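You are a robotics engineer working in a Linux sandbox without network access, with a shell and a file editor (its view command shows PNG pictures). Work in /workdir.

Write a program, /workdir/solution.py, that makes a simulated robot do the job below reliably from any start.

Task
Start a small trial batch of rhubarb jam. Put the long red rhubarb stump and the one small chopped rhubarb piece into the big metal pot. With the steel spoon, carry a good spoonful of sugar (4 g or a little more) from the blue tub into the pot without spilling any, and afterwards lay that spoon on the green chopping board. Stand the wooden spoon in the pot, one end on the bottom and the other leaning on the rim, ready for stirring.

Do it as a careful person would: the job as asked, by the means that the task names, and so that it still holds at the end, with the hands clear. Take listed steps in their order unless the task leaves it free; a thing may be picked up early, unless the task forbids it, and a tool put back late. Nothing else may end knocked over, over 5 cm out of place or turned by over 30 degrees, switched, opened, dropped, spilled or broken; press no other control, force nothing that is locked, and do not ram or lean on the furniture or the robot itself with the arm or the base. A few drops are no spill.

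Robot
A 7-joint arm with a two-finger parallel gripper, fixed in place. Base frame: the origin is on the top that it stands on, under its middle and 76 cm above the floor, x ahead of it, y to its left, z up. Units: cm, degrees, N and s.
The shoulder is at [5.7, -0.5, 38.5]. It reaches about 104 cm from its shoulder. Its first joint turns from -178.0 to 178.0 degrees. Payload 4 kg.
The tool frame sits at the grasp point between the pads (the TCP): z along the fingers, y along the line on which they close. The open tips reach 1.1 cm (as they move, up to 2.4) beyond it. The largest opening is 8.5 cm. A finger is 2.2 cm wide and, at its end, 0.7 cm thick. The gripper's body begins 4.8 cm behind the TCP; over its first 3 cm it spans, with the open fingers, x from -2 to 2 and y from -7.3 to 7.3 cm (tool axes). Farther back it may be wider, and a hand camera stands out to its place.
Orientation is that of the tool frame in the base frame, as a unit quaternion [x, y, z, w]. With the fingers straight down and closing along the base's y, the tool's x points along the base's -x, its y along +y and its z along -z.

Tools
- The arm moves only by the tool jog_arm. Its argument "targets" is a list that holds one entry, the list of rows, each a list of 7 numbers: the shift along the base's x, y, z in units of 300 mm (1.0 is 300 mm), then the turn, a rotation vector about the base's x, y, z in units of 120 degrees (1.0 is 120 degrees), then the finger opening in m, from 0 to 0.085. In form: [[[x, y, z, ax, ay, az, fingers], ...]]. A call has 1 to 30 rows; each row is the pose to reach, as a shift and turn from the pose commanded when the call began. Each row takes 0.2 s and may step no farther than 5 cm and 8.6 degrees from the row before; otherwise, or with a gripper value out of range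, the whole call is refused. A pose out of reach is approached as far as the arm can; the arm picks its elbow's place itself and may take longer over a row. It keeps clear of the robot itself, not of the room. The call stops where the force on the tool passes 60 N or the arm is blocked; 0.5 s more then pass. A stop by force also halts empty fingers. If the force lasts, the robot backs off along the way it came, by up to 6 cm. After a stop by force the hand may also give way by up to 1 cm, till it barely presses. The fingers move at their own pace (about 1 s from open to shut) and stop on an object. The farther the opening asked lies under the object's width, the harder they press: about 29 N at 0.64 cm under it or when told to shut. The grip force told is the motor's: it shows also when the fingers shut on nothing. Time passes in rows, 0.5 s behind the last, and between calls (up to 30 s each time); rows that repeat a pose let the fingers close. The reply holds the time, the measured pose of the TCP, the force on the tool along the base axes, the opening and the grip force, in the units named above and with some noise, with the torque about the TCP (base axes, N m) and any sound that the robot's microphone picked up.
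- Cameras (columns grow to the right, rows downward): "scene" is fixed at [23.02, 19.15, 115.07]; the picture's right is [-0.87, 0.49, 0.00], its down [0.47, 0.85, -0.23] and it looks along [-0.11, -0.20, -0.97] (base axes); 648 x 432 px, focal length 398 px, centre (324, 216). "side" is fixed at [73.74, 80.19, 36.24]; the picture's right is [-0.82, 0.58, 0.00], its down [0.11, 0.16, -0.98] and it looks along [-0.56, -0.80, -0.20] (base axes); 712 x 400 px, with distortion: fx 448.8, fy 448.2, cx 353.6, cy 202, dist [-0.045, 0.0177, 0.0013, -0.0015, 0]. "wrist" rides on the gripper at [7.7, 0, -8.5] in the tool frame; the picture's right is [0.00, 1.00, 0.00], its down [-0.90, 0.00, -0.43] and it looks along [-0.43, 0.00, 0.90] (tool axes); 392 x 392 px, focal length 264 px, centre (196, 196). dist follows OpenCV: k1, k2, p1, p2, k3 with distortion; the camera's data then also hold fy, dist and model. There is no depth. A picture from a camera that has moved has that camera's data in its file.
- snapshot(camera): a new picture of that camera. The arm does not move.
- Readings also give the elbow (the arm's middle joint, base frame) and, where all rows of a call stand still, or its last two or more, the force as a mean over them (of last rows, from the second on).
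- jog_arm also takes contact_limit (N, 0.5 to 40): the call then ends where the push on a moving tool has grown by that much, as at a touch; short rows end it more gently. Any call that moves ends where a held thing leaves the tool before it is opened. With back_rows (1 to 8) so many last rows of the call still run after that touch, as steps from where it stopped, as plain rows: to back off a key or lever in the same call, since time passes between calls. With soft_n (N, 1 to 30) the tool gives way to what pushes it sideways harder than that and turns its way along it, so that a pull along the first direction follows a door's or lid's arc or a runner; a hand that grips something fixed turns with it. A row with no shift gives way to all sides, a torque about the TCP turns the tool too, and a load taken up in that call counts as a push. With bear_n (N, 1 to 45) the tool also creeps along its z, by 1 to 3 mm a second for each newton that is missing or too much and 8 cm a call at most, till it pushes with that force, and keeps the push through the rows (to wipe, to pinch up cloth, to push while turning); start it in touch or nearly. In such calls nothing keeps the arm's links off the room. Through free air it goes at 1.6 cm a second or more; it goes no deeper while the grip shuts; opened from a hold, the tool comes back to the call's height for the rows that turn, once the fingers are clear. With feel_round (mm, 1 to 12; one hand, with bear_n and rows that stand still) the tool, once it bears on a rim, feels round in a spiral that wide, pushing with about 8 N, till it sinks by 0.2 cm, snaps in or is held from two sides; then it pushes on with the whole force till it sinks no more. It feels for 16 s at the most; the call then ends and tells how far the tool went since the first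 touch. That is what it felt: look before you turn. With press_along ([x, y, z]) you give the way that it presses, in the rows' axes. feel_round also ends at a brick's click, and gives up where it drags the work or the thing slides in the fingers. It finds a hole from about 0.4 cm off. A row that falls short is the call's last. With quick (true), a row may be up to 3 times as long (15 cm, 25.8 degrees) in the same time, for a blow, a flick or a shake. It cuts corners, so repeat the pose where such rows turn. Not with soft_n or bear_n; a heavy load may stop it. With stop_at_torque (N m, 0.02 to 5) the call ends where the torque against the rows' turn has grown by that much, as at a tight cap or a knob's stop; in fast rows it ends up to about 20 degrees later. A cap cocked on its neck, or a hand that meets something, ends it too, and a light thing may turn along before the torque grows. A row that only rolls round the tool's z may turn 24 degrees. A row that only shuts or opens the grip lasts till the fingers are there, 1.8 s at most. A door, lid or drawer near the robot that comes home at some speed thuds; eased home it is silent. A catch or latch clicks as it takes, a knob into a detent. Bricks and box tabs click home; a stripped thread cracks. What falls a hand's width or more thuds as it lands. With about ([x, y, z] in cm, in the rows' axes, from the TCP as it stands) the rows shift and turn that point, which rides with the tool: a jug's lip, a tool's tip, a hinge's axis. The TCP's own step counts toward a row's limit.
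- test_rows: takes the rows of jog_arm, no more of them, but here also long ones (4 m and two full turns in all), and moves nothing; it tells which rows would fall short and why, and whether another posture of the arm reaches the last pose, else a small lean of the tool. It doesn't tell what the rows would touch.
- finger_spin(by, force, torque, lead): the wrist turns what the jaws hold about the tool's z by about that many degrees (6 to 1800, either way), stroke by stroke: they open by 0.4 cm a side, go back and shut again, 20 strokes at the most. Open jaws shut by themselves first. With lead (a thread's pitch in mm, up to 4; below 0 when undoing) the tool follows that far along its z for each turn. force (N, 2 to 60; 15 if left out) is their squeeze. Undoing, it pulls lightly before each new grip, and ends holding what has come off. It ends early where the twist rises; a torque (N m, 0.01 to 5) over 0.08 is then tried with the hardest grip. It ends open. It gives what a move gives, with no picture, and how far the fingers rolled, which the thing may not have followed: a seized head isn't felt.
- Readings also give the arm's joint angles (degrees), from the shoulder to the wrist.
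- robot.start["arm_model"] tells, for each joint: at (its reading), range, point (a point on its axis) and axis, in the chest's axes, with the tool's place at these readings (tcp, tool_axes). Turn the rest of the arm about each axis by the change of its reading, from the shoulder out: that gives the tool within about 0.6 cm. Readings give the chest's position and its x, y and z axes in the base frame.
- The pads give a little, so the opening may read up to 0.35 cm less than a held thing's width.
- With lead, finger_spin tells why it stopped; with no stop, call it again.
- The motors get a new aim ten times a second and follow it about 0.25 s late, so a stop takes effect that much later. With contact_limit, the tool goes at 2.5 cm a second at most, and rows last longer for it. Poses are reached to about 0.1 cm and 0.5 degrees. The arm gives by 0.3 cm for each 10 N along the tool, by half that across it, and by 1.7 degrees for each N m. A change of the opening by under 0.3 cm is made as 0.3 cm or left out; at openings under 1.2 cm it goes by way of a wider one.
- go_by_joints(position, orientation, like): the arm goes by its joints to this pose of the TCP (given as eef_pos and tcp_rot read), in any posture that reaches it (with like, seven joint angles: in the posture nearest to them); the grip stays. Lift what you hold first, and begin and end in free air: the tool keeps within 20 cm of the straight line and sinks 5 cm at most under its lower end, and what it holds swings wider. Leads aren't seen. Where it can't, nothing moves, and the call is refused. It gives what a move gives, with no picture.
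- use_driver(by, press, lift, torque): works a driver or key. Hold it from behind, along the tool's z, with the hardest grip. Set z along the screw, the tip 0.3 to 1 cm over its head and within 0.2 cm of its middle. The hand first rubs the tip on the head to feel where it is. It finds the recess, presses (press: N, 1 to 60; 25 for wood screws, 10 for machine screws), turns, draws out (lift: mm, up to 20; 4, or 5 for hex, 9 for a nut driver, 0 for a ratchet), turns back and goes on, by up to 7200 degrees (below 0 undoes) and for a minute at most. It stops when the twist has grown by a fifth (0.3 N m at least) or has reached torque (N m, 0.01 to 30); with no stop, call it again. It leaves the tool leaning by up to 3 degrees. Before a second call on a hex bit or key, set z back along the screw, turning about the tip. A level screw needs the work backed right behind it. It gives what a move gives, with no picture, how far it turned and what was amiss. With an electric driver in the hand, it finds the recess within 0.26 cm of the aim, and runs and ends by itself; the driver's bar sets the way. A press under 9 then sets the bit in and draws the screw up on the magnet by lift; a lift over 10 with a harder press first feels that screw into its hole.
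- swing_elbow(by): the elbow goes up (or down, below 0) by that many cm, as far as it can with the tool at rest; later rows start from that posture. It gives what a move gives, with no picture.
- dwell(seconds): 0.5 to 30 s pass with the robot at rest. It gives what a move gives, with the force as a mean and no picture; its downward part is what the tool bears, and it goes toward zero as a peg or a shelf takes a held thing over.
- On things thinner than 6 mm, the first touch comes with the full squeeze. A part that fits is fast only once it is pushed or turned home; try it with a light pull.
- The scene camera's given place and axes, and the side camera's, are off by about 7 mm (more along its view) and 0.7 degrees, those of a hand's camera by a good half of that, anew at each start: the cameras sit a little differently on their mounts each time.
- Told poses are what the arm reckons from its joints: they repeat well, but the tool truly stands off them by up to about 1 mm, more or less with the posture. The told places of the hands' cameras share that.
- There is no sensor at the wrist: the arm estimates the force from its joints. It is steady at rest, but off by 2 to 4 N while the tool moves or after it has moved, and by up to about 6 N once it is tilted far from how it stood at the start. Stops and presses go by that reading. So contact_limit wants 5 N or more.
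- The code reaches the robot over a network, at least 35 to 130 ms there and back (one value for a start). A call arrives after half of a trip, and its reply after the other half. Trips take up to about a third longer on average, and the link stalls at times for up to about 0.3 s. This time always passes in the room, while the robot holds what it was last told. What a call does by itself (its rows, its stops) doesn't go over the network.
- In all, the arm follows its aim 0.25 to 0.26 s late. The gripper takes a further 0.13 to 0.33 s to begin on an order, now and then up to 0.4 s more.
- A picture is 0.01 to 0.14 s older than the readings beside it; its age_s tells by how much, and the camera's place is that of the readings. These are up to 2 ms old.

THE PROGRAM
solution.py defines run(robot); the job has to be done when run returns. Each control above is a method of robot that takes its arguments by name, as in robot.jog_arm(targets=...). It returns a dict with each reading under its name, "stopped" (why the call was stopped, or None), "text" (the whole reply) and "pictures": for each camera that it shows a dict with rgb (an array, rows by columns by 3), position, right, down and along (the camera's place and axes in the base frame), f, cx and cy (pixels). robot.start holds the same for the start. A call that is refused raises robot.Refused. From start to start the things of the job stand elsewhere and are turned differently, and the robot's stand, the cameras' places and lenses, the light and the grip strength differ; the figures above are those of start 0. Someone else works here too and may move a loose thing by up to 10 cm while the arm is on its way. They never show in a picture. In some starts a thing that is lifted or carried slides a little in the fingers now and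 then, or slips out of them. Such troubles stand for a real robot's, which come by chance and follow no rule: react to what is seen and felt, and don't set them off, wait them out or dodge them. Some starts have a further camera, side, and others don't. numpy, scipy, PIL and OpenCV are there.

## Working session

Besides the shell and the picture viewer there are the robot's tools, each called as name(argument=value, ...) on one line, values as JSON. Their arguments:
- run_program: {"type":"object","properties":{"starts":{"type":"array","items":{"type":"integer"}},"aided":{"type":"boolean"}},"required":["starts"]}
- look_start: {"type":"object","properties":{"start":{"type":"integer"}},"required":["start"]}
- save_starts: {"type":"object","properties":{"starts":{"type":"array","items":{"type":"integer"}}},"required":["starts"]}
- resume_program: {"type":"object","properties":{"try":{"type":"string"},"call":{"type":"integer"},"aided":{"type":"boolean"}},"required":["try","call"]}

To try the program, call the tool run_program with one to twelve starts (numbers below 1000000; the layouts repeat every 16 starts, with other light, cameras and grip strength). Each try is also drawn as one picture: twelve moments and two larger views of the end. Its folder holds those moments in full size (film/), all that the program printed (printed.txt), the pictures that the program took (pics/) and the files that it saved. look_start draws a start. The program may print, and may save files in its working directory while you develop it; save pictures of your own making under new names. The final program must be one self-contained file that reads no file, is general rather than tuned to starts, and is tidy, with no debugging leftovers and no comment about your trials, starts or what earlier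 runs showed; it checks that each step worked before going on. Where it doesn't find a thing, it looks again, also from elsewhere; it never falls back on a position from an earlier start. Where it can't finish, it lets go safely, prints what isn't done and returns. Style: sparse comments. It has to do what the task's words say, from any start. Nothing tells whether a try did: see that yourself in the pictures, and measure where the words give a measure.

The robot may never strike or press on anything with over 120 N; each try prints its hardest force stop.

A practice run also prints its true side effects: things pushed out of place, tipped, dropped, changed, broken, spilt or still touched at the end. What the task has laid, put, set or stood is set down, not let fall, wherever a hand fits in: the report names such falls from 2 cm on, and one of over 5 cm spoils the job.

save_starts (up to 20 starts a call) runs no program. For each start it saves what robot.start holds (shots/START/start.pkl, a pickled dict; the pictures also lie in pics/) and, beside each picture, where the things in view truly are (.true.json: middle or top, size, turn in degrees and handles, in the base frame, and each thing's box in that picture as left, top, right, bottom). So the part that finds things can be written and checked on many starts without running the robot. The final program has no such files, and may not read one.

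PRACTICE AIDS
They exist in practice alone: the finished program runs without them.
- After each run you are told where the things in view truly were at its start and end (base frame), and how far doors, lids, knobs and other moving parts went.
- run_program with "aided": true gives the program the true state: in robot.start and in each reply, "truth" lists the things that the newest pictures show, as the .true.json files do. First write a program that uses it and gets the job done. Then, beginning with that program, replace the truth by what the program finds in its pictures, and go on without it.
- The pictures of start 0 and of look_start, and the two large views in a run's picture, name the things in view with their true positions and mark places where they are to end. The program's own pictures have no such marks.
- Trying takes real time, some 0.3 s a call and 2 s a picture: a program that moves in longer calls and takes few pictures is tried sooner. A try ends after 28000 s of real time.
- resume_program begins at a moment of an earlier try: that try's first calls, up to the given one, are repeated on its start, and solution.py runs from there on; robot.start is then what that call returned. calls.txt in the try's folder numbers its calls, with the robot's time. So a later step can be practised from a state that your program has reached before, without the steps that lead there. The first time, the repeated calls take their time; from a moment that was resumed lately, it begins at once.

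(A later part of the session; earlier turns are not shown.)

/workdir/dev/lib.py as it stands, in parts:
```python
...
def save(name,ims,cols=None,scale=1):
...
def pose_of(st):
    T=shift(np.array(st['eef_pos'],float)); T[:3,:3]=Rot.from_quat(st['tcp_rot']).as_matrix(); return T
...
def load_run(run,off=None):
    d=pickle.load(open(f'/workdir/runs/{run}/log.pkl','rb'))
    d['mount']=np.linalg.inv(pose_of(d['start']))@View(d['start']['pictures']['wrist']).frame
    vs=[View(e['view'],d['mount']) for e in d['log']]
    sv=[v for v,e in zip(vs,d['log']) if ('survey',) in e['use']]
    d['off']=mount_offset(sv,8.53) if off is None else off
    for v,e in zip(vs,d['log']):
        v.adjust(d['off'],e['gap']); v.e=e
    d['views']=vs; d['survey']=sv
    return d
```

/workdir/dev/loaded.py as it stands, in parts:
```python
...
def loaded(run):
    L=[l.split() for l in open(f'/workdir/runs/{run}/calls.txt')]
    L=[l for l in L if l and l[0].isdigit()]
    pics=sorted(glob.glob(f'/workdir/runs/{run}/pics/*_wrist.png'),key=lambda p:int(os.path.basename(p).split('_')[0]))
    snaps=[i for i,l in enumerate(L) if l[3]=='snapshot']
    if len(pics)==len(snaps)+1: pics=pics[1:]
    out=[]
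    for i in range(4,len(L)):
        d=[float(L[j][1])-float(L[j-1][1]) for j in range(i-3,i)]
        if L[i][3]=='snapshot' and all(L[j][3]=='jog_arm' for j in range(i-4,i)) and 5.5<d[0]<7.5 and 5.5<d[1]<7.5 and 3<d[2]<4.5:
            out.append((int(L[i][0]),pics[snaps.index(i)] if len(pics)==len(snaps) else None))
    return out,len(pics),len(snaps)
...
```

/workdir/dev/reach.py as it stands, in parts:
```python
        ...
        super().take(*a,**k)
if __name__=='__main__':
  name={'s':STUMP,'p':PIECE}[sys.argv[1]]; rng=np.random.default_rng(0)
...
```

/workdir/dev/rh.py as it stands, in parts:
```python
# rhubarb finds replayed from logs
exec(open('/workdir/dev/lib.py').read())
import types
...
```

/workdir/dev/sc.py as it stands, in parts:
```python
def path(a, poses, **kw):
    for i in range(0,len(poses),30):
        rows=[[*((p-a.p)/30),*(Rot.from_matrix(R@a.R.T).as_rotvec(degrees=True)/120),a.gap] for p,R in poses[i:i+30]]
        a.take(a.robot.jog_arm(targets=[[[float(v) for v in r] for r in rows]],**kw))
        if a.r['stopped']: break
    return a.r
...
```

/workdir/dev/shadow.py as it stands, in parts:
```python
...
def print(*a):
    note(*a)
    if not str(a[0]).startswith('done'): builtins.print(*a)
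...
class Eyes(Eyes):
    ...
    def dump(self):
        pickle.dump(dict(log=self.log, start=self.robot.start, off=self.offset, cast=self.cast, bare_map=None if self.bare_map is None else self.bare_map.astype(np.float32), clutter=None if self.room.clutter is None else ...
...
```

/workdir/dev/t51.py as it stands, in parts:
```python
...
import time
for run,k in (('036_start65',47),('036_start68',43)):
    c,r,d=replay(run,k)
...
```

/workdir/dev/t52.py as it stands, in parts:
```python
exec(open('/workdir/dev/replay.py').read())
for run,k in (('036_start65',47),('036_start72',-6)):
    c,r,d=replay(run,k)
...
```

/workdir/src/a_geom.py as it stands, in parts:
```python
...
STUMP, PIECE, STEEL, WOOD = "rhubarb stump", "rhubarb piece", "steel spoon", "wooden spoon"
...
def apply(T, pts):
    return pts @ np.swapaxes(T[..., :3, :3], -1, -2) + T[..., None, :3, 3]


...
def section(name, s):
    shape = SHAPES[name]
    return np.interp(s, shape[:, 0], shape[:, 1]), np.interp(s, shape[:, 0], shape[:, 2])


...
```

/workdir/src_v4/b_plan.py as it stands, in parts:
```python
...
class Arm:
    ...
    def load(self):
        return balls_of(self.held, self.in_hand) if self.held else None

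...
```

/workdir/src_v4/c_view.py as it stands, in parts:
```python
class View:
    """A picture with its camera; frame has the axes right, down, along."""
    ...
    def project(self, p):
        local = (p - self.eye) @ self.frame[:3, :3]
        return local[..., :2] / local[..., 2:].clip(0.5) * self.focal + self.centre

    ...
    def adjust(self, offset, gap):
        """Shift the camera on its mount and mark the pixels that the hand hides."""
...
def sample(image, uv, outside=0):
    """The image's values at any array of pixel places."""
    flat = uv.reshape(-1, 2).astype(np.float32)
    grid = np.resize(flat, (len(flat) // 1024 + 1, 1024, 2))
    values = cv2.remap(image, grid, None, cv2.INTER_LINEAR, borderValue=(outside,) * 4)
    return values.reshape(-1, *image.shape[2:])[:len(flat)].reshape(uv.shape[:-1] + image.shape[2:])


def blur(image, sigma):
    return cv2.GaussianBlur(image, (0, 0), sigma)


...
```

run_program(starts=[74,75,76,77,78,79,80,84,92,100,108,116], aided=true)

```text
start 74: the program ran to its end; ended at 203 s after 102 calls; force stops 0; side effects: spilled 7 ml or g; spilled 7 ml, and the words allow no drop; dessert spoon is still touched; something was spilt; picture: runs/037_start74/film.png
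truly, at the start (base frame, cm): rhubarb stump middle [40.0, 28.3, 1.7], turned -76.0 degrees; stock pot middle [33.0, -4.0, 8.0], turned -45.0 degrees; rhubarb piece middle [32.2, 34.3, 1.6], turned -55.0 degrees; spoon middle [6.2, 27.3, 0.9], turned 128.0 degrees; sugar tub middle [18.0, -20.0, 7.3], turned -90.0 degrees; chopping board middle [32.6, 37.9, 0.4], turned -89.0 degrees; wooden spoon middle [32.0, 18.0, 0.8], turned 0.0 degrees; pot top [33.0, -4.0, 0.5], turned -45.0 degrees
truly, at the end (base frame, cm): rhubarb stump middle [40.0, 28.3, 1.7], turned -76.0 degrees; stock pot middle [33.0, -4.0, 8.0], turned -45.0 degrees; rhubarb piece middle [32.2, 34.3, 1.6], turned -55.0 degrees; spoon middle [22.8, -15.3, 19.3], turned -135.0 degrees; sugar tub middle [18.0, -20.0, 7.3], turned -90.0 degrees; chopping board middle [32.6, 37.9, 0.4], turned -89.0 degrees; wooden spoon middle [32.0, 18.0, 0.8], turned 0.0 degrees; pot top [33.0, -4.0, 0.5], turned -45.0 degrees
truly, parts that move: bucket handle turns from 0 (shut) to 251 (open) degrees: -0 at the start, -0 to -0 on the way, -0 at the end; shutter button slides from 0 (shut) to 2 (open) mm: -0 at the start, -0 to -0 on the way, -0 at the end
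pitch 47
setback: the steel spoon has been moved
about 8.0 g of sugar on the spoon

start 75: the program ran to its end; ended at 480 s after 260 calls; force stops 0; side effects: spilled 3 ml or g; spilled 3 ml, and the words allow no drop; dessert spoon is still touched; something was spilt; picture: runs/037_start75/film.png
truly, at the start (base frame, cm): rhubarb stump middle [40.0, 23.3, 1.7], turned -76.0 degrees; stock pot middle [33.0, -9.0, 8.0], turned -45.0 degrees; rhubarb piece middle [32.2, 29.3, 1.6], turned -55.0 degrees; spoon middle [5.3, 28.3, 0.9], turned -37.0 degrees; sugar tub middle [18.0, -25.0, 7.3], turned -90.0 degrees; chopping board middle [32.6, 32.9, 0.4], turned -89.0 degrees; wooden spoon middle [32.0, 13.0, 0.8], turned 0.0 degrees; pot top [33.0, -9.0, 0.5], turned -45.0 degrees; rhubarb stalk middle [29.8, 58.7, 20.2], turned -89.0 degrees
truly, at the end (base frame, cm): rhubarb stump middle [40.0, 23.3, 1.7], turned -76.0 degrees; stock pot middle [33.0, -9.0, 8.0], turned -45.0 degrees; rhubarb piece middle [32.2, 29.3, 1.6], turned -55.0 degrees; spoon middle [18.0, -31.7, 19.2], turned 90.0 degrees; sugar tub middle [18.0, -25.0, 7.3], turned -90.0 degrees; chopping board middle [32.6, 32.9, 0.4], turned -89.0 degrees; wooden spoon middle [32.0, 13.0, 0.8], turned 0.0 degrees; pot top [33.0, -9.0, 0.5], turned -45.0 degrees
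truly, parts that move: shutter button slides from 0 (shut) to 2 (open) mm: -0 at the start, -0 to -0 on the way, -0 at the end; bucket handle turns from 0 (shut) to 251 (open) degrees: -0 at the start, -0 to -0 on the way, -0 at the end
pitch 51
setback: the steel spoon slipped out of the fingers
setback: the steel spoon slipped out of the fingers
setback: the steel spoon slipped out of the fingers
setback: the steel spoon slipped out of the fingers
setback: the steel spoon slipped out of the fingers
about 6.2 g of sugar on the spoon

start 76: the program ran to its end; ended at 229 s after 124 calls; force stops 0; side effects: spilled 6 ml or g; spilled 6 ml, and the words allow no drop; dessert spoon is still touched; something was spilt; picture: runs/037_start76/film.png
truly, at the start (base frame, cm): rhubarb stump middle [40.0, 28.3, 1.7], turned -76.0 degrees; stock pot middle [33.0, -4.0, 8.0], turned -45.0 degrees; rhubarb piece middle [32.2, 34.3, 1.6], turned -55.0 degrees; spoon middle [9.1, 33.7, 0.9], turned 163.0 degrees; sugar tub middle [18.0, -20.0, 7.3], turned -90.0 degrees; chopping board middle [32.6, 37.9, 0.4], turned -89.0 degrees; wooden spoon middle [32.0, 18.0, 0.8], turned 0.0 degrees; pot top [33.0, -4.0, 0.5], turned -45.0 degrees; rhubarb stalk middle [22.1, 67.8, 26.8], turned -81.0 degrees; rhubarb stalk middle [29.8, 63.7, 20.2], turned -89.0 degrees; rhubarb stalk middle [20.4, 65.2, 19.9], turned -140.0 degrees; rhubarb stalk middle [17.3, 69.8, 19.9], turned 171.0 degrees; rhubarb stalk middle [16.0, 72.0, 22.8], turned -92.0 degrees; rhubarb stalk middle [26.2, 72.6, 23.6], turned -17.0 degrees; rhubarb stalk middle [23.9, 63.9, 14.2], turned -85.0 degrees; rhubarb stalk middle [31.3, 72.0, 24.1], turned -28.0 degrees
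truly, at the end (base frame, cm): rhubarb stump middle [40.0, 28.3, 1.7], turned -76.0 degrees; stock pot middle [33.0, -4.0, 8.0], turned -45.0 degrees; rhubarb piece middle [32.2, 34.3, 1.6], turned -55.0 degrees; spoon middle [13.1, -24.7, 19.2], turned 45.0 degrees; sugar tub middle [18.0, -20.0, 7.3], turned -90.0 degrees; chopping board middle [32.6, 37.9, 0.4], turned -89.0 degrees; wooden spoon middle [32.0, 18.0, 0.8], turned 0.0 degrees; pot top [33.0, -4.0, 0.5], turned -45.0 degrees
truly, parts that move: shutter button slides from 0 (shut) to 2 (open) mm: -0 at the start, -0 to -0 on the way, -0 at the end; bucket handle turns from 0 (shut) to 251 (open) degrees: -0 at the start, -0 to -0 on the way, -0 at the end
pitch 48
setback: the steel spoon has been moved
about 9.0 g of sugar on the spoon

start 77: the program ran to its end; ended at 198 s after 98 calls; force stops 0; side effects: spilled 3 ml or g; spilled 3 ml, and the words allow no drop; dessert spoon is still touched; something was spilt; picture: runs/037_start77/film.png
truly, at the start (base frame, cm): rhubarb stump middle [40.0, 28.3, 1.7], turned -76.0 degrees; stock pot middle [33.0, -4.0, 8.0], turned -45.0 degrees; rhubarb piece middle [32.2, 34.3, 1.6], turned -55.0 degrees; spoon middle [7.7, 35.7, 0.9], turned -128.0 degrees; sugar tub middle [18.0, -20.0, 7.3], turned -90.0 degrees; chopping board middle [32.6, 37.9, 0.4], turned -89.0 degrees; wooden spoon middle [32.0, 18.0, 0.8], turned 0.0 degrees; pot top [33.0, -4.0, 0.5], turned -45.0 degrees; rhubarb stalk middle [29.8, 63.7, 20.2], turned -89.0 degrees; rhubarb stalk middle [22.1, 67.8, 26.8], turned -81.0 degrees; rhubarb stalk middle [20.4, 65.2, 19.9], turned -140.0 degrees; rhubarb stalk middle [31.3, 72.0, 24.1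], turned -28.0 degrees; rhubarb stalk middle [23.9, 63.9, 14.2], turned -85.0 degrees; rhubarb stalk middle [26.2, 72.6, 23.6], turned -17.0 degrees; rhubarb stalk middle [32.3, 71.1, 20.7], turned -71.0 degrees; rhubarb stalk middle [17.3, 69.8, 19.9], turned 171.0 degrees
truly, at the end (base frame, cm): rhubarb stump middle [40.0, 28.3, 1.7], turned -76.0 degrees; stock pot middle [33.0, -4.0, 8.0], turned -45.0 degrees; rhubarb piece middle [32.2, 34.3, 1.6], turned -55.0 degrees; spoon middle [13.0, -24.8, 19.2], turned 45.0 degrees; sugar tub middle [18.0, -20.0, 7.3], turned -90.0 degrees; chopping board middle [32.6, 37.9, 0.4], turned -89.0 degrees; wooden spoon middle [32.0, 18.0, 0.8], turned 0.0 degrees; pot top [33.0, -4.0, 0.5], turned -45.0 degrees
truly, parts that move: bucket handle turns from 0 (shut) to 251 (open) degrees: -0 at the start, -0 to -0 on the way, -0 at the end
pitch 49
about 4.8 g of sugar on the spoon

start 78: the program ran to its end; ended at 197 s after 104 calls; force stops 0; side effects: spilled 4 ml or g; spilled 4 ml, and the words allow no drop; dessert spoon is still touched; something was spilt; picture: runs/037_start78/film.png
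truly, at the start (base frame, cm): rhubarb stump middle [40.0, 23.3, 1.7], turned -76.0 degrees; stock pot middle [33.0, -9.0, 8.0], turned -45.0 degrees; rhubarb piece middle [32.2, 29.3, 1.6], turned -55.0 degrees; spoon middle [5.0, 39.7, 0.9], turned 176.0 degrees; sugar tub middle [18.0, -25.0, 7.3], turned -90.0 degrees; chopping board middle [32.6, 32.9, 0.4], turned -89.0 degrees; wooden spoon middle [32.0, 13.0, 0.8], turned 0.0 degrees; pot top [33.0, -9.0, 0.5], turned -45.0 degrees
truly, at the end (base frame, cm): rhubarb stump middle [40.0, 23.3, 1.7], turned -76.0 degrees; stock pot middle [33.0, -9.0, 8.0], turned -45.0 degrees; rhubarb piece middle [32.2, 29.3, 1.6], turned -55.0 degrees; spoon middle [14.8, -30.9, 19.2], turned 60.0 degrees; sugar tub middle [18.0, -25.0, 7.3], turned -90.0 degrees; chopping board middle [32.6, 32.9, 0.4], turned -89.0 degrees; wooden spoon middle [32.0, 13.0, 0.8], turned 0.0 degrees; pot top [33.0, -9.0, 0.5], turned -45.0 degrees
truly, parts that move: shutter button slides from 0 (shut) to 2 (open) mm: -0 at the start, -0 to -0 on the way, -0 at the end; bucket handle turns from 0 (shut) to 251 (open) degrees: -0 at the start, -0 to -0 on the way, -0 at the end
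pitch 51
setback: the steel spoon has been moved
about 6.2 g of sugar on the spoon

start 79: the program ran to its end; ended at 199 s after 99 calls; force stops 0; side effects: spilled 5 ml or g; spilled 5 ml, and the words allow no drop; dessert spoon is still touched; something was spilt; picture: runs/037_start79/film.png
truly, at the start (base frame, cm): rhubarb stump middle [40.0, 18.3, 1.7], turned -76.0 degrees; stock pot middle [33.0, -14.0, 8.0], turned -45.0 degrees; rhubarb piece middle [32.2, 24.3, 1.6], turned -55.0 degrees; spoon middle [4.0, 31.1, 0.9], turned -33.0 degrees; sugar tub middle [18.0, -30.0, 7.3], turned -90.0 degrees; chopping board middle [32.6, 27.9, 0.4], turned -89.0 degrees; wooden spoon middle [32.0, 8.0, 0.8], turned 0.0 degrees; pot top [33.0, -14.0, 0.5], turned -45.0 degrees
truly, at the end (base frame, cm): rhubarb stump middle [40.0, 18.3, 1.7], turned -76.0 degrees; stock pot middle [33.0, -14.0, 8.0], turned -45.0 degrees; rhubarb piece middle [32.2, 24.3, 1.6], turned -55.0 degrees; spoon middle [13.4, -35.0, 19.2], turned 45.0 degrees; sugar tub middle [18.0, -30.0, 7.3], turned -90.0 degrees; chopping board middle [32.6, 27.9, 0.4], turned -89.0 degrees; wooden spoon middle [32.0, 8.0, 0.8], turned 0.0 degrees; pot top [33.0, -14.0, 0.5], turned -45.0 degrees
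truly, parts that move: shutter button slides from 0 (shut) to 2 (open) mm: -0 at the start, -0 to -0 on the way, -0 at the end; bucket handle turns from 0 (shut) to 251 (open) degrees: -0 at the start, -0 to -0 on the way, -0 at the end
pitch 50
about 8.0 g of sugar on the spoon

start 80: the program ran to its end; ended at 196 s after 100 calls; force stops 0; side effects: spilled 5 ml or g; spilled 5 ml, and the words allow no drop; dessert spoon is still touched; something was spilt; picture: runs/037_start80/film.png
truly, at the start (base frame, cm): rhubarb stump middle [40.0, 18.3, 1.7], turned -76.0 degrees; stock pot middle [33.0, -14.0, 8.0], turned -45.0 degrees; rhubarb piece middle [32.2, 24.3, 1.6], turned -55.0 degrees; spoon middle [-4.0, 26.6, 0.9], turned -90.0 degrees; sugar tub middle [18.0, -30.0, 7.3], turned -90.0 degrees; chopping board middle [32.6, 27.9, 0.4], turned -89.0 degrees; wooden spoon middle [32.0, 8.0, 0.8], turned 0.0 degrees; pot top [33.0, -14.0, 0.5], turned -45.0 degrees
truly, at the end (base frame, cm): rhubarb stump middle [40.0, 18.3, 1.7], turned -76.0 degrees; stock pot middle [33.0, -14.0, 8.0], turned -45.0 degrees; rhubarb piece middle [32.2, 24.3, 1.6], turned -55.0 degrees; spoon middle [12.9, -34.6, 19.1], turned 45.0 degrees; sugar tub middle [18.0, -30.0, 7.3], turned -90.0 degrees; chopping board middle [32.6, 27.9, 0.4], turned -89.0 degrees; wooden spoon middle [32.0, 8.0, 0.8], turned 0.0 degrees; pot top [33.0, -14.0, 0.5], turned -45.0 degrees
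truly, parts that move: shutter button slides from 0 (shut) to 2 (open) mm: -0 at the start, -0 to -0 on the way, -0 at the end; bucket handle turns from 0 (shut) to 251 (open) degrees: -0 at the start, -0 to -0 on the way, -0 at the end
pitch 48
about 8.4 g of sugar on the spoon

start 84: the program ran to its end; ended at 135 s after 76 calls; force stops 0; side effects: spilled 6 ml or g; spilled 6 ml, and the words allow no drop; dessert spoon is still touched; something was spilt; picture: runs/037_start84/film.png
truly, at the start (base frame, cm): rhubarb stump middle [16.7, 40.0, 1.7], turned 14.0 degrees; stock pot middle [49.0, 33.0, 8.0], turned 45.0 degrees; rhubarb piece middle [10.7, 32.2, 1.6], turned 35.0 degrees; spoon middle [22.9, 1.4, 0.9], turned -175.0 degrees; sugar tub middle [65.0, 18.0, 7.3], turned 0.0 degrees; chopping board middle [7.1, 32.6, 0.4], turned 1.0 degrees; wooden spoon middle [27.0, 32.0, 0.8], turned 90.0 degrees; pot top [49.0, 33.0, 0.5], turned 45.0 degrees; rhubarb stalk middle [-18.7, 29.8, 20.2], turned 1.0 degrees; rhubarb stalk middle [-22.8, 22.0, 26.8], turned 9.0 degrees; rhubarb stalk middle [-27.0, 31.3, 24.1], turned 62.0 degrees; rhubarb stalk middle [-26.1, 32.3, 20.7], turned 19.0 degrees; rhubarb stalk middle [-20.2, 20.4, 19.9], turned -50.0 degrees; rhubarb stalk middle [-27.6, 26.1, 23.6], turned 73.0 degrees
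truly, at the end (base frame, cm): rhubarb stump middle [16.7, 40.0, 1.7], turned 14.0 degrees; stock pot middle [49.0, 33.0, 8.0], turned 45.0 degrees; rhubarb piece middle [10.7, 32.2, 1.6], turned 35.0 degrees; spoon middle [60.2, 22.9, 19.3], turned -45.0 degrees; sugar tub middle [65.0, 18.0, 7.3], turned 0.0 degrees; chopping board middle [7.1, 32.6, 0.4], turned 1.0 degrees; wooden spoon middle [27.0, 32.0, 0.8], turned 90.0 degrees
truly, parts that move: shutter button slides from 0 (shut) to 2 (open) mm: -0 at the start, -0 to -0 on the way, -0 at the end
pitch 46
about 8.0 g of sugar on the spoon

start 92: the program ran to its end; ended at 153 s after 77 calls; force stops 0; side effects: spilled 6 ml or g; spilled 6 ml, and the words allow no drop; dessert spoon is still touched; something was spilt; picture: runs/037_start92/film.png
truly, at the start (base frame, cm): rhubarb stump middle [40.0, 28.3, 1.7], turned -76.0 degrees; stock pot middle [33.0, -4.0, 8.0], turned -45.0 degrees; rhubarb piece middle [32.2, 34.3, 1.6], turned -55.0 degrees; spoon middle [9.1, 33.7, 0.9], turned 163.0 degrees; sugar tub middle [18.0, -20.0, 7.3], turned -90.0 degrees; chopping board middle [32.6, 37.9, 0.4], turned -89.0 degrees; wooden spoon middle [32.0, 18.0, 0.8], turned 0.0 degrees; pot top [33.0, -4.0, 0.5], turned -45.0 degrees
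truly, at the end (base frame, cm): rhubarb stump middle [40.0, 28.3, 1.7], turned -76.0 degrees; stock pot middle [33.0, -4.0, 8.0], turned -45.0 degrees; rhubarb piece middle [32.2, 34.3, 1.6], turned -55.0 degrees; spoon middle [13.1, -24.6, 19.2], turned 45.0 degrees; sugar tub middle [18.0, -20.0, 7.3], turned -90.0 degrees; chopping board middle [32.6, 37.9, 0.4], turned -89.0 degrees; wooden spoon middle [32.0, 18.0, 0.8], turned 0.0 degrees; pot top [33.0, -4.0, 0.5], turned -45.0 degrees
truly, parts that move: shutter button slides from 0 (shut) to 2 (open) mm: -0 at the start, -0 to -0 on the way, -0 at the end
pitch 47
about 8.3 g of sugar on the spoon

start 100: the program ran to its end; ended at 134 s after 75 calls; force stops 0; side effects: spilled 5 ml or g; spilled 5 ml, and the words allow no drop; dessert spoon is still touched; something was spilt; picture: runs/037_start100/film.png
truly, at the start (base frame, cm): rhubarb stump middle [16.7, 40.0, 1.7], turned 14.0 degrees; stock pot middle [49.0, 33.0, 8.0], turned 45.0 degrees; rhubarb piece middle [10.7, 32.2, 1.6], turned 35.0 degrees; spoon middle [22.9, 1.4, 0.9], turned -175.0 degrees; sugar tub middle [65.0, 18.0, 7.3], turned 0.0 degrees; chopping board middle [7.1, 32.6, 0.4], turned 1.0 degrees; wooden spoon middle [27.0, 32.0, 0.8], turned 90.0 degrees; pot top [49.0, 33.0, 0.5], turned 45.0 degrees
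truly, at the end (base frame, cm): rhubarb stump middle [16.7, 40.0, 1.7], turned 14.0 degrees; stock pot middle [49.0, 33.0, 8.0], turned 45.0 degrees; rhubarb piece middle [10.7, 32.2, 1.6], turned 35.0 degrees; spoon middle [60.0, 22.9, 19.2], turned -45.0 degrees; sugar tub middle [65.0, 18.0, 7.3], turned 0.0 degrees; chopping board middle [7.1, 32.6, 0.4], turned 1.0 degrees; wooden spoon middle [27.0, 32.0, 0.8], turned 90.0 degrees; pot top [49.0, 33.0, 0.5], turned 45.0 degrees
truly, parts that move: shutter button slides from 0 (shut) to 2 (open) mm: -0 at the start, -0 to -0 on the way, -0 at the end
pitch 47
about 8.2 g of sugar on the spoon

start 108: the program ran to its end; ended at 324 s after 174 calls; force stops 0; side effects: spilled 5 ml or g; spilled 5 ml, and the words allow no drop; dessert spoon is still touched; something was spilt; picture: runs/037_start108/film.png
truly, at the start (base frame, cm): rhubarb stump middle [40.0, 28.3, 1.7], turned -76.0 degrees; stock pot middle [33.0, -4.0, 8.0], turned -45.0 degrees; rhubarb piece middle [32.2, 34.3, 1.6], turned -55.0 degrees; spoon middle [9.1, 33.7, 0.9], turned 163.0 degrees; sugar tub middle [18.0, -20.0, 7.3], turned -90.0 degrees; chopping board middle [32.6, 37.9, 0.4], turned -89.0 degrees; wooden spoon middle [32.0, 18.0, 0.8], turned 0.0 degrees; pot top [33.0, -4.0, 0.5], turned -45.0 degrees
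truly, at the end (base frame, cm): rhubarb stump middle [40.0, 28.3, 1.7], turned -76.0 degrees; stock pot middle [33.0, -4.0, 8.0], turned -45.0 degrees; rhubarb piece middle [32.2, 34.3, 1.6], turned -55.0 degrees; spoon middle [24.5, -16.2, 18.9], turned -150.0 degrees; sugar tub middle [18.0, -20.0, 7.3], turned -90.0 degrees; chopping board middle [32.6, 37.9, 0.4], turned -89.0 degrees; wooden spoon middle [32.0, 18.0, 0.8], turned 0.0 degrees
truly, parts that move: shutter button slides from 0 (shut) to 2 (open) mm: -0 at the start, -0 to -0 on the way, -0 at the end
pitch 45
setback: the steel spoon slipped out of the fingers
setback: the steel spoon has slid in the fingers
about 6.0 g of sugar on the spoon

start 116: the program ran to its end; ended at 138 s after 76 calls; force stops 0; side effects: spilled 5 ml or g; spilled 5 ml, and the words allow no drop; dessert spoon is still touched; something was spilt; picture: runs/037_start116/film.png
truly, at the start (base frame, cm): rhubarb stump middle [16.7, 40.0, 1.7], turned 14.0 degrees; stock pot middle [49.0, 33.0, 8.0], turned 45.0 degrees; rhubarb piece middle [10.7, 32.2, 1.6], turned 35.0 degrees; spoon middle [22.9, 1.4, 0.9], turned -175.0 degrees; sugar tub middle [65.0, 18.0, 7.3], turned 0.0 degrees; chopping board middle [7.1, 32.6, 0.4], turned 1.0 degrees; wooden spoon middle [27.0, 32.0, 0.8], turned 90.0 degrees; pot top [49.0, 33.0, 0.5], turned 45.0 degrees
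truly, at the end (base frame, cm): rhubarb stump middle [16.7, 40.0, 1.7], turned 14.0 degrees; stock pot middle [49.0, 33.0, 8.0], turned 45.0 degrees; rhubarb piece middle [10.7, 32.2, 1.6], turned 35.0 degrees; spoon middle [60.0, 23.0, 19.1], turned -44.0 degrees; sugar tub middle [65.0, 18.0, 7.3], turned 0.0 degrees; chopping board middle [7.1, 32.6, 0.4], turned 1.0 degrees; wooden spoon middle [27.0, 32.0, 0.8], turned 90.0 degrees; pot top [49.0, 33.0, 0.5], turned 45.0 degrees
truly, parts that move: shutter button slides from 0 (shut) to 2 (open) mm: -0 at the start, -0 to -0 on the way, -0 at the end
pitch 47
about 7.3 g of sugar on the spoon
```

```bash
cd /workdir && cat > dev/sg.py <<'E'
exec(open('/workdir/dev/lib.py').read())
W={'037_start74':7,'037_start75':3,'037_start76':6,'037_start77':3,'037_start78':4,'037_start79':5,'037_start80':5,'037_start84':6,'037_start92':6,'037_start100':5,'037_start108':5,'037_start116':5}
if os.path.exists('/workdir/dev/weights.json'): W.update(json.load(open('/workdir/dev/weights.json')))
def samples(extra=()):
    out=[]
    for run in [*W,*extra]:
        f=f'/tmp/sg_{run}.pkl'
        if not os.path.exists(f):
            d=pickle.load(open(f'/workdir/runs/{run}/log.pkl','rb')); st=d['start']
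            mount=np.linalg.inv(pose_of(st))@View(st['pictures']['wrist']).frame
            S=[]
            for e in d['log']:
                if ('hold',) in e['use'] and 'fit' in e:
                    v=View(e['view'],mount); v.adjust(d['off'],e['gap']); g=[u[1] for u in e['use'] if u[0]=='load']
                    S.append((v.__dict__,e['fit'],g[0] if g else None))
            pickle.dump(S,open(f,'wb'))
        S=pickle.load(open(f,'rb'))
        for i,(vd,T,g) in enumerate(S):
            v=View.__new__(View); v.__dict__=vd
            out.append((run,v,T,g,W.get(run) if i==len(S)-1 else None))
    return out
def rect(v,T,cell=0.05):
    x, y = np.mgrid[2.8:10.2:cell, -2.6:2.6:cell]
    return x,y,sample(v.rgb, v.project(apply(T, np.dstack([x, y, 0 * x + 1.55]))))
if __name__=='__main__':
    ims=[]
    for run,v,T,g,w in sorted([s for s in samples() if s[4]],key=lambda s:s[4]):
        im=cv2.resize(rect(v,T)[2][::-1].clip(0,255).astype(np.uint8),None,fx=2,fy=2,interpolation=cv2.INTER_CUBIC)
        cv2.putText(im,f'{run[9:]} {w} ({g:.1f})',(2,285),0,.6,(0,255,0),2); ims.append(im)
    save('pick',ims,6)
E
python dev/sg.py
```

```text
(no output)
```

View /workdir/pics/pick.png

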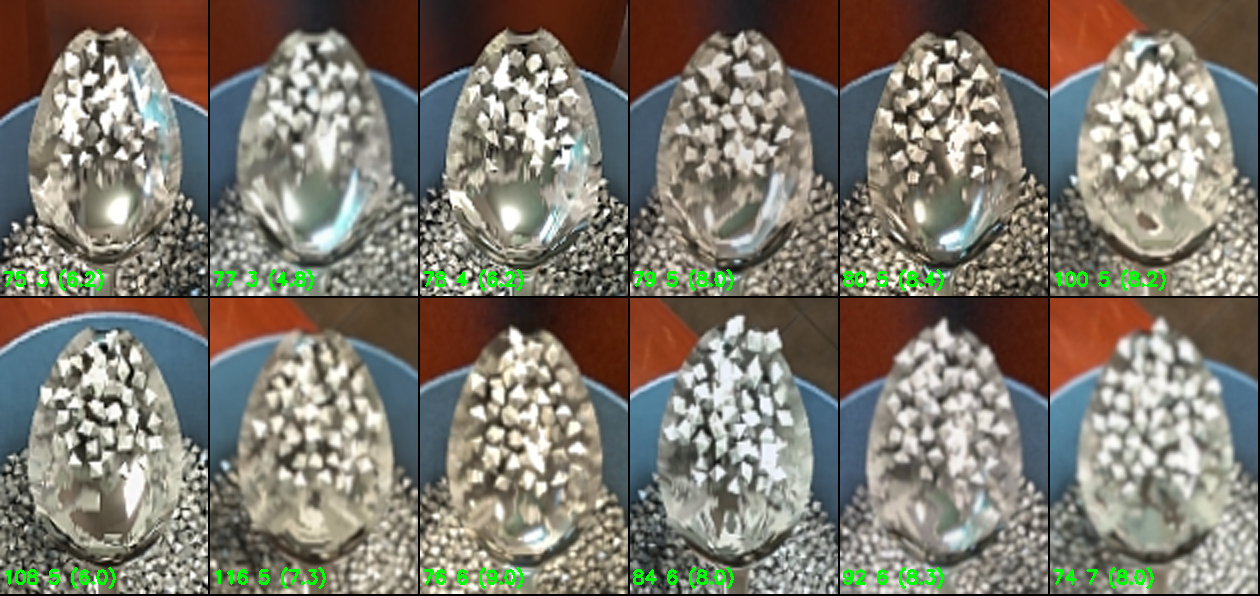

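```bash
cd /workdir && cat > dev/t54.py <<'E'
exec(open('/workdir/dev/sg.py').read().rsplit("if __name__",1)[0])
S=samples(['036_start65','036_start68','036_start70','036_start71','036_start72','036_start73'])
def blobs(v,T,sigma=2.4,thr=0.05,sep=5):
    x,y,im=rect(v,T)
    gray=im.min(2)
    bowl=(abs(y)<section(STEEL,x)[0]-0.05)&(x>4.6)&(x<9.6)
    g=blur(gray,sigma)/np.percentile(gray[bowl],90)
    gx,gy=np.gradient(g); gxx,gxy=np.gradient(gx); gyy=np.gradient(gy)[1]
    small=-((gxx+gyy)/2+np.hypot((gxx-gyy)/2,gxy))*sigma**2
    peaks=(small==ndimage.maximum_filter(small,sep))&bowl
    return im,peaks,small
if __name__=='__main__':
    ims=[]
    L=sorted([s for s in S if s[4]],key=lambda s:s[4])+[s for s in S if s[3] is not None and s[3]<2][:6]
    for run,v,T,g,w in L:
        im,peaks,small=blobs(v,T)
        im=cv2.resize(im.clip(0,255).astype(np.uint8),None,fx=2,fy=2,interpolation=cv2.INTER_CUBIC)
        n=0
        for (i,j) in np.argwhere(peaks):
            s=small[i,j]
            if s>0.012: cv2.circle(im,(2*int(j)+1,2*int(i)+1),2,(255,0,0) if s>0.025 else (0,0,255),-1); n+=1
        im=im[::-1].copy()
        cv2.putText(im,f'{run[9:]} {w} n{n} {(small[peaks]>.025).sum()}',(2,285),0,.6,(0,255,0),2); ims.append(im)
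    save('pick',ims,6)
E
python dev/t54.py
```

```text
(no output)
```

View /workdir/pics/pick.png

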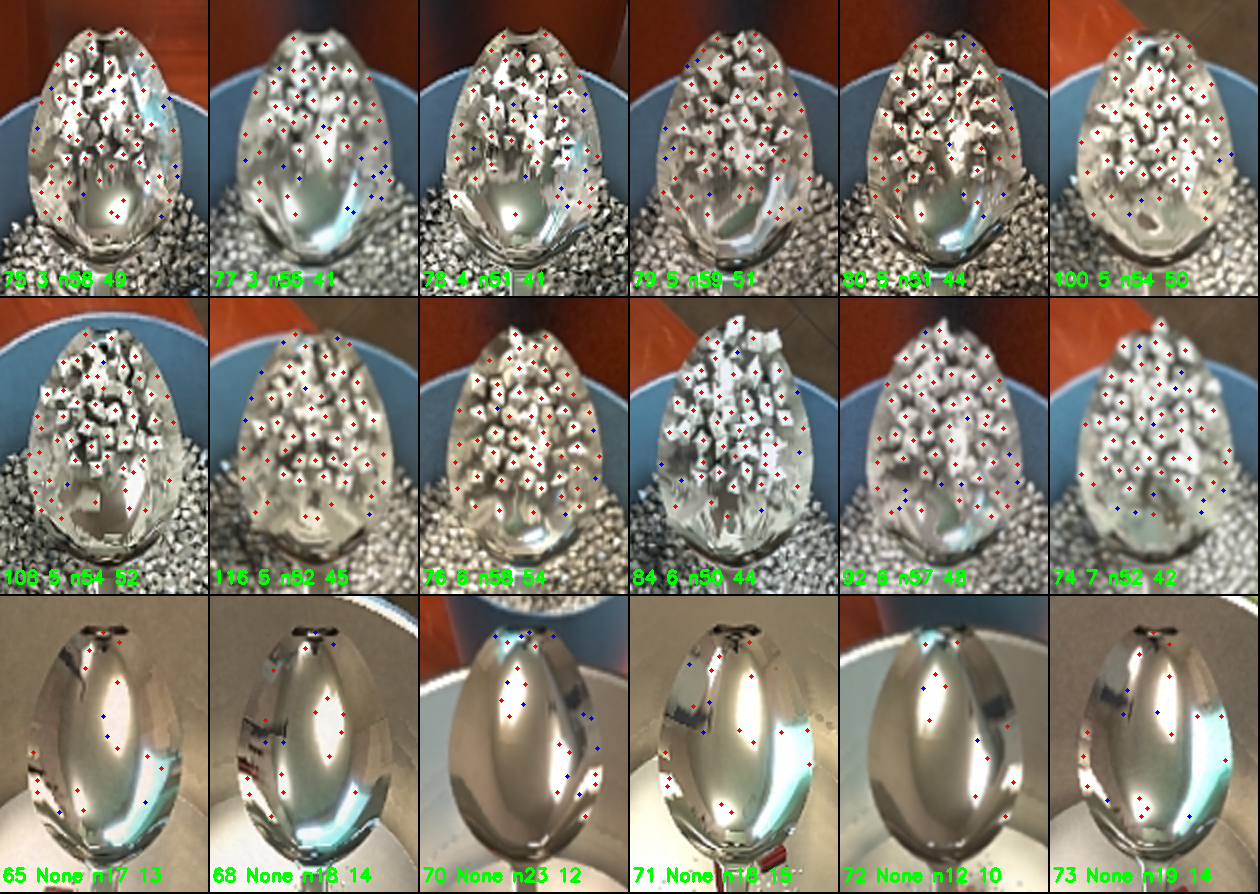

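```bash
cd /workdir && cat > dev/t55.py <<'E'
exec(open('/workdir/dev/lib.py').read())
ims=[]
for run,a,b in (('029_start69',167,173),):
    pass
import re
exec(open('/workdir/dev/loaded.py').read().rsplit("if __name__",1)[0])
for run in ('029_start64','029_start66','029_start68'):
    o,_,_=loaded(run); pics=sorted(glob.glob(f'/workdir/runs/{run}/pics/*_wrist.png'))
    i=pics.index(o[0][1])
    A,B,C=(np.array(Image.open(p).convert('RGB'),np.float32) for p in (pics[i+1],pics[i+2],pics[-1]))
    ims+=[A,B,C]
save('pick',ims,3)
E
python dev/t55.py
```

```text
(no output)
```

View /workdir/pics/pick.png

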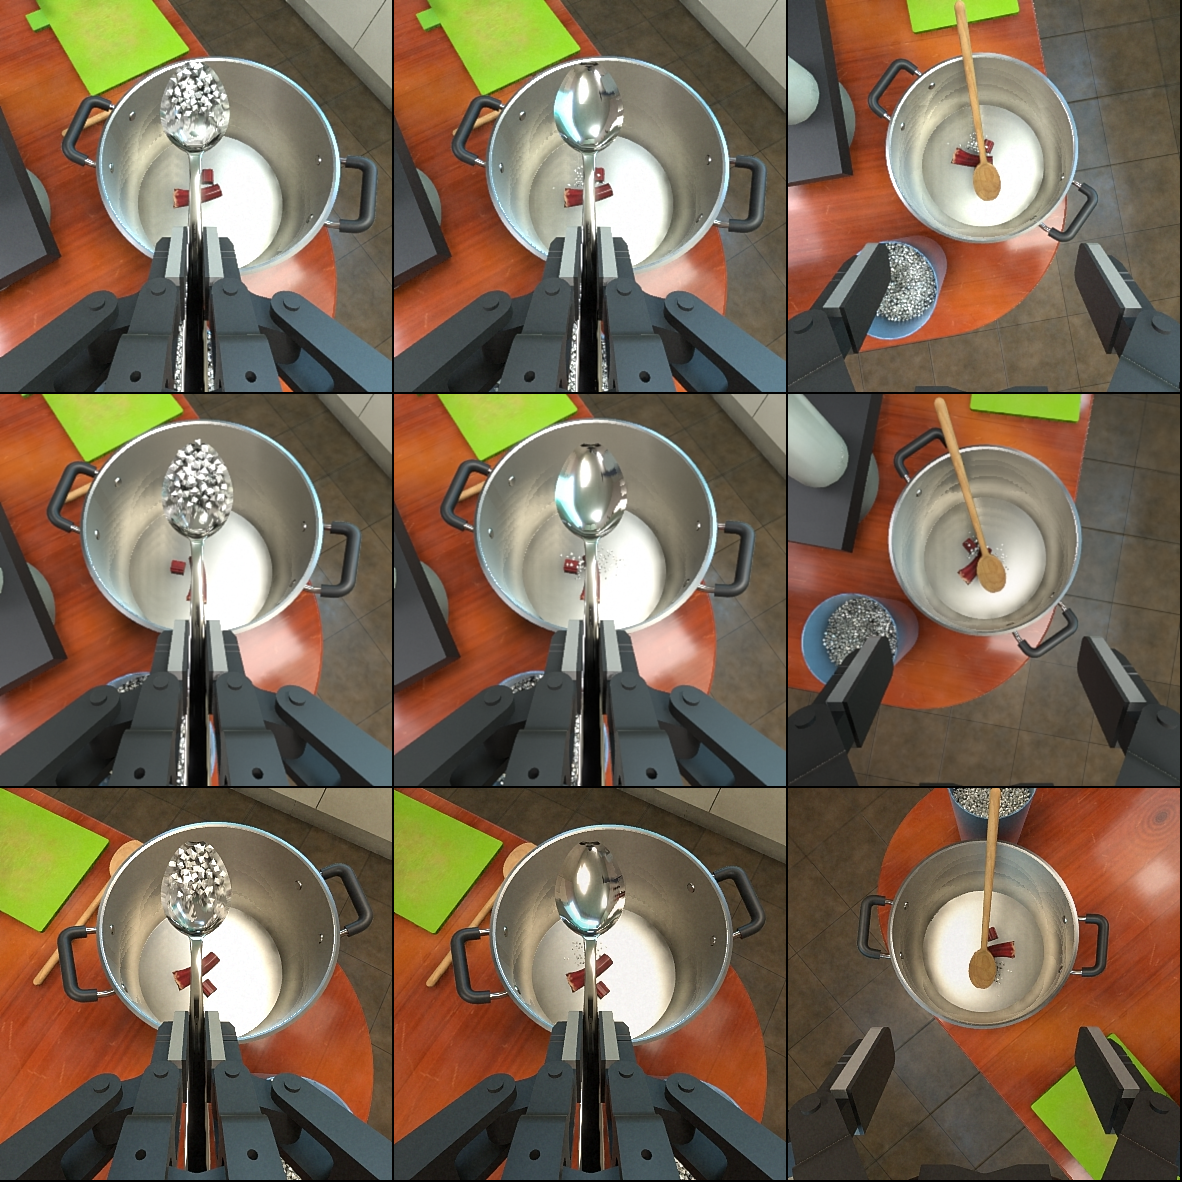

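```bash
cd /workdir && for s in 75 108; do sed -n '/level/,$p' runs/037_start$s/shadow.txt | cut -c1-150; done; python - <<'E'
L=[l.split() for l in open('/workdir/runs/037_start75/calls.txt')]
print(' '.join(f"{l[0]}:{l[1]}{l[3][0]}" for l in L if l and l[0].isdigit() and int(l[0])>55))
E
```

```text
  level 10.034266057376431
   24/61  steel spoon     0.66 dx -0.10 dy  0.09 dz  0.00 yaw   -1.2 [0.13 1.04]
   25/63  steel spoon     0.70 dx -0.25 dy -0.02 dz  0.00 yaw   -1.2 [0.18 0.05]
setback: the steel spoon slipped out of the fingers
   26/72  steel spoon     0.70 dx -0.15 dy  0.03 dz  0.60 yaw   -1.8 [4.91 0.66]
   27/76  steel spoon     0.57 dx -0.07 dy  0.09 dz  0.60 yaw   -1.4 [0.1  0.41]
   28/78  steel spoon     0.63 dx -0.20 dy  0.10 dz  0.60 yaw   -0.9 [0.12 0.48]
   29/83  hold gap 0.92 change [-0.01  0.31  0.04] -0.3 roll 13 true centre [(array([ 0.11, -0.06,  0.95]), 16)]
setback: the steel spoon slipped out of the fingers
   30/94  steel spoon     0.69 dx -0.09 dy -0.11 dz  0.60 yaw   -2.0 [4.93 5.07]
   31/96  steel spoon     0.67 dx -0.03 dy -0.07 dz  0.60 yaw   -1.8 [0.07 0.26]
   32/98  steel spoon     0.67 dx -0.03 dy -0.07 dz  0.60 yaw   -2.0 [0.   0.26]
setback: the steel spoon slipped out of the fingers
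   33/106 steel spoon     0.76 dx -0.04 dy -0.19 dz  0.50 yaw   -1.0 [7.02 1.48]
   34/108 steel spoon     0.71 dx -0.01 dy -0.13 dz  0.50 yaw   -1.3 [0.07 0.26]
   35/110 steel spoon     0.70 dx -0.07 dy -0.09 dz  0.50 yaw   -1.2 [0.07 0.04]
setback: the steel spoon slipped out of the fingers
  offset [ 0.25 -0.29 -0.18] cast [ 0.06 -0.09  0.  ]
   36/119 pot             0.80 dx  0.06 dy  0.02 dz  0.00 yaw   -1.0 
   36/119 sugar tub       0.55 dx  0.17 dy  0.10 
   36/119 chopping board  0.71 dx  0.13 dy  0.17 dz  0.00 yaw   -0.0 
   36/119 wooden spoon    0.72 dx  0.19 dy -0.06 dz  0.00 yaw   -0.3 
   36/119 steel spoon     0.63 dx -0.04 dy -0.00 dz  0.70 yaw    1.6 
   57/168 steel spoon     0.65 dx -0.00 dy -0.10 dz  0.70 yaw    1.0 [0.11 0.61]
   58/170 steel spoon     0.64 dx  0.16 dy -0.00 dz  0.70 yaw    1.4 [0.19 0.43]
   59/175 hold gap 0.92 change [-0.04 -0.34 -0.02] 1.7 roll -15 true centre [(array([-0.11, -0.05,  1.34]), 14)]
   60/187 steel spoon     0.68 dx -0.14 dy -0.08 dz  0.50 yaw    1.7 [0.36 1.93]
   61/189 steel spoon     0.68 dx -0.15 dy  0.00 dz  0.50 yaw    1.9 [0.08 0.23]
   62/194 hold gap 0.96 change [-0.01 -0.37  0.05] -0.4 roll -16 true centre [(array([ 0.08, -0.03,  0.91]), 14)]
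   63/206 steel spoon     0.73 dx -0.13 dy -0.06 dz  0.50 yaw    1.5 [0.26 1.45]
   64/208 steel spoon     0.68 dx  0.07 dy  0.02 dz  0.50 yaw    1.9 [0.21 0.41]
setback: the steel spoon slipped out of the fingers
   65/217 steel spoon     0.74 dx -0.11 dy -0.15 dz  0.60 yaw   -1.1 [7.09 4.96]
   66/219 steel spoon     0.75 dx -0.15 dy -0.11 dz  0.60 yaw   -1.3 [0.06 0.23]
   67/221 steel spoon     0.66 dx -0.08 dy -0.03 dz  0.60 yaw   -1.1 [0.1  0.23]
   68/238 steel spoon     0.81 dx -0.20 dy -0.12 dz  0.10 yaw   -0.0 [ 1.19 21.23]
   69/241 steel spoon     0.84 dx -0.13 dy -0.11 dz  0.10 yaw   -0.3 [0.07 0.23]
   70/243 steel spoon     0.81 dx -0.12 dy -0.07 dz  0.10 yaw   -0.0 [0.04 0.23]
   71/248 hold gap 0.92 change [-0.    0.06  0.  ] -0.0 roll 2 true centre [(array([ 0.14, -0.  ,  0.86]), 5)]
   72/254 sugar tub       0.60 dx  0.08 dy  0.12 [0.09 0.  ]
   73/255 hold gap 0.92 change [-0.   -0.03  0.  ] -0.0 roll -1 true centre [(array([-0.04, -0.02,  0.84]), 2)]
   74/260 hold gap 0.92 change [0. 0. 0.] -0.0 roll 0 true centre [(array([0.03, 0.05, 0.91]), 4)]
   74/260 load 6.2
about 6.2 g of sugar on the spoon
  level 10.03122530910389
   24/59  steel spoon     0.79 dx -0.11 dy -0.01 dz  0.00 yaw    0.7 [0.2  0.03]
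   25/61  steel spoon     0.83 dx -0.12 dy  0.02 dz  0.00 yaw    0.5 [0.04 0.26]
   26/66  hold gap 0.91 change [-0.   -0.03  0.  ] -0.0 roll -1 true centre [(array([ 0.09, -0.04,  0.88]), 0)]
setback: the steel spoon slipped out of the fingers
   27/71  steel spoon     0.73 dx  0.07 dy -0.08 dz  0.60 yaw   -1.6 [13.39  0.18]
   28/73  steel spoon     0.68 dx  0.02 dy -0.03 dz  0.60 yaw   -1.7 [0.07 0.1 ]
   29/75  steel spoon     0.66 dx -0.13 dy -0.03 dz  0.60 yaw   -1.7 [0.15 0.02]
   30/80  hold gap 0.91 change [-0.01  0.32  0.04] -0.3 roll 14 true centre [(array([ 0.09, -0.05,  0.98]), 17)]
   31/92  steel spoon     0.63 dx -0.07 dy -0.04 dz  0.60 yaw   -2.2 [0.33 2.04]
   32/94  steel spoon     0.66 dx -0.03 dy -0.07 dz  0.60 yaw   -2.9 [0.05 0.67]
   33/99  hold gap 0.91 change [-0.01  0.36  0.05] -0.4 roll 16 true centre [(array([ 0.04, -0.05,  0.94]), 17)]
   34/111 steel spoon     0.66 dx -0.15 dy -0.05 dz  0.60 yaw   -1.2 [0.27 1.27]
   35/113 steel spoon     0.66 dx -0.11 dy -0.05 dz  0.60 yaw   -1.9 [0.04 0.66]
   36/123 sugar tub       0.54 dx -0.17 dy  0.14 [0.17 0.  ]
   37/124 hold gap 0.91 change [-0.01  0.39  0.06] -0.5 roll 17 true centre [(array([ 0.1 , -0.2 ,  0.93]), 17)]
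setback: the steel spoon has slid in the fingers
   38/125 hold gap 0.91 change [0. 0. 0.] 0.0 roll 0 true centre [(array([ 0.1 , -0.2 ,  0.93]), 17)]
   39/138 steel spoon     0.62 dx -0.11 dy -0.11 dz  0.60 yaw   -1.4 [0.36 1.71]
   40/140 steel spoon     0.65 dx -0.17 dy -0.12 dz  0.60 yaw   -2.0 [0.06 0.64]
   41/145 hold gap 0.91 change [-0.01  0.34  0.04] -0.4 roll 15 true centre [(array([ 0.18, -0.07,  0.92]), 17)]
   42/157 steel spoon     0.78 dx -0.13 dy -0.06 dz  0.10 yaw   -0.6 [0.13 0.64]
   43/159 steel spoon     0.80 dx -0.13 dy -0.04 dz  0.10 yaw   -0.5 [0.02 0.16]
   44/164 hold gap 0.91 change [-0.    0.03  0.  ] -0.0 roll 1 true centre [(array([ 0.13, -0.06,  0.9 ]), 4)]
   45/168 sugar tub       0.56 dx  0.04 dy  0.07 [0.22 0.  ]
   46/169 hold gap 0.83 change [-0.74 -0.02 -0.28] 2.8 roll -1 true centre [(array([ 0.13, -0.03,  0.87]), 3)]
   47/174 hold gap 0.8 change [-0.62 -0.   -0.28] 1.9 roll 0 true centre [(array([ 0.07, -0.04,  0.91]), 2)]
   47/174 load 6.0
about 6.0 g of sugar on the spoon
56:90.3s 57:96.2g 58:99.3g 59:101.0g 60:102.8g 61:103.2s 62:105.2j 63:105.7s 64:107.3j 65:110.1j 66:112.0j 67:113.5j 68:116.1j 69:118.5j 70:122.2g 71:125.8g 72:126.2s 73:128.7g 74:130.6g 75:132.8g 76:133.2s 77:135.6j 78:136.1s 79:137.8j 80:140.6j 81:142.5j 82:144.7j 83:145.1s 84:148.2j 85:150.8g 86:153.1g 87:155.3g 88:157.6g 89:158.9j 90:161.5j 91:164.0j 92:165.2j 93:168.5g 94:168.9s 95:171.8g 96:172.2s 97:174.6j 98:175.1s 99:176.8j 100:179.5j 101:181.3j 102:182.6j 103:185.0j 104:187.5j 105:189.8g 106:190.2s 107:192.8g 108:193.2s 109:195.6j 110:196.1s 111:197.7j 112:200.3j 113:202.1j 114:203.5j 115:205.9j 116:208.2j 117:212.3g 118:216.2g 119:216.7s 120:217.8j 121:218.2s 122:219.4j 123:219.9s 124:222.0g 125:224.0g 126:224.5s 127:225.7j 128:226.1s 129:227.2j 130:227.6s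 131:229.9g 132:232.4g 133:232.9s 134:233.8j 135:234.3s 136:235.6j 137:236.0s 138:238.2g 139:240.4g 140:240.8s 141:242.2j 142:242.7s 143:243.8j 144:244.3s 145:245.6g 146:247.2g 147:247.9s 148:249.0j 149:249.5s 150:250.4j 151:250.9s 152:252.6g 153:256.0g 154:256.4s 155:257.4j 156:257.9s 157:259.1j 158:259.5s 159:262.5g 160:263.0s 161:264.4j 162:264.8s 163:265.8j 164:266.2s 165:298.6g 166:301.6g 167:304.6g 168:305.1s 169:307.6j 170:308.1s 171:309.9j 172:312.6j 173:314.6j 174:316.4j 175:316.8s 176:319.0g 177:320.1g 178:321.2g 179:322.6j 180:324.8j 181:326.3j 182:328.0j 183:330.6j 184:332.7j 185:334.4j 186:336.1g 187:336.5s 188:339.0j 189:339.5s 190:341.2j 191:343.8j 192:345.8j 193:347.8j 194:348.2s 195:350.7g 196:351.9g 197:353.0g 198:354.4j 199:356.6j 200:358.4j 201:359.9j 202:362.2j 203:364.1j 204:365.6j 205:368.0g 206:368.5s 207:371.1j 208:371.5s 209:373.3j 210:376.0j 211:378.0j 212:379.3j 213:382.0j 214:384.4j 215:388.7g 216:391.4g 217:391.9s 218:398.2g 219:398.7s 220:401.0j 221:401.5s 222:403.2j 223:406.0j 224:407.7j 225:409.6j 226:411.1g 227:412.1g 228:413.2g 229:414.5j 230:416.9j 231:418.5j 232:420.1j 233:422.1j 234:424.2j 235:426.1g 236:428.0g 237:429.9g 238:430.3s 239:434.5g 240:436.2g 241:436.6s 242:439.1j 243:439.6s 244:441.4j 245:444.1j 246:446.1j 247:448.3j 248:448.7s 249:452.6j 250:454.8g 251:457.0g 252:459.2g 253:461.4g 254:461.9s 255:462.4s 256:464.2j 257:470.3j 258:476.3j 259:479.6j 260:480.1s
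```

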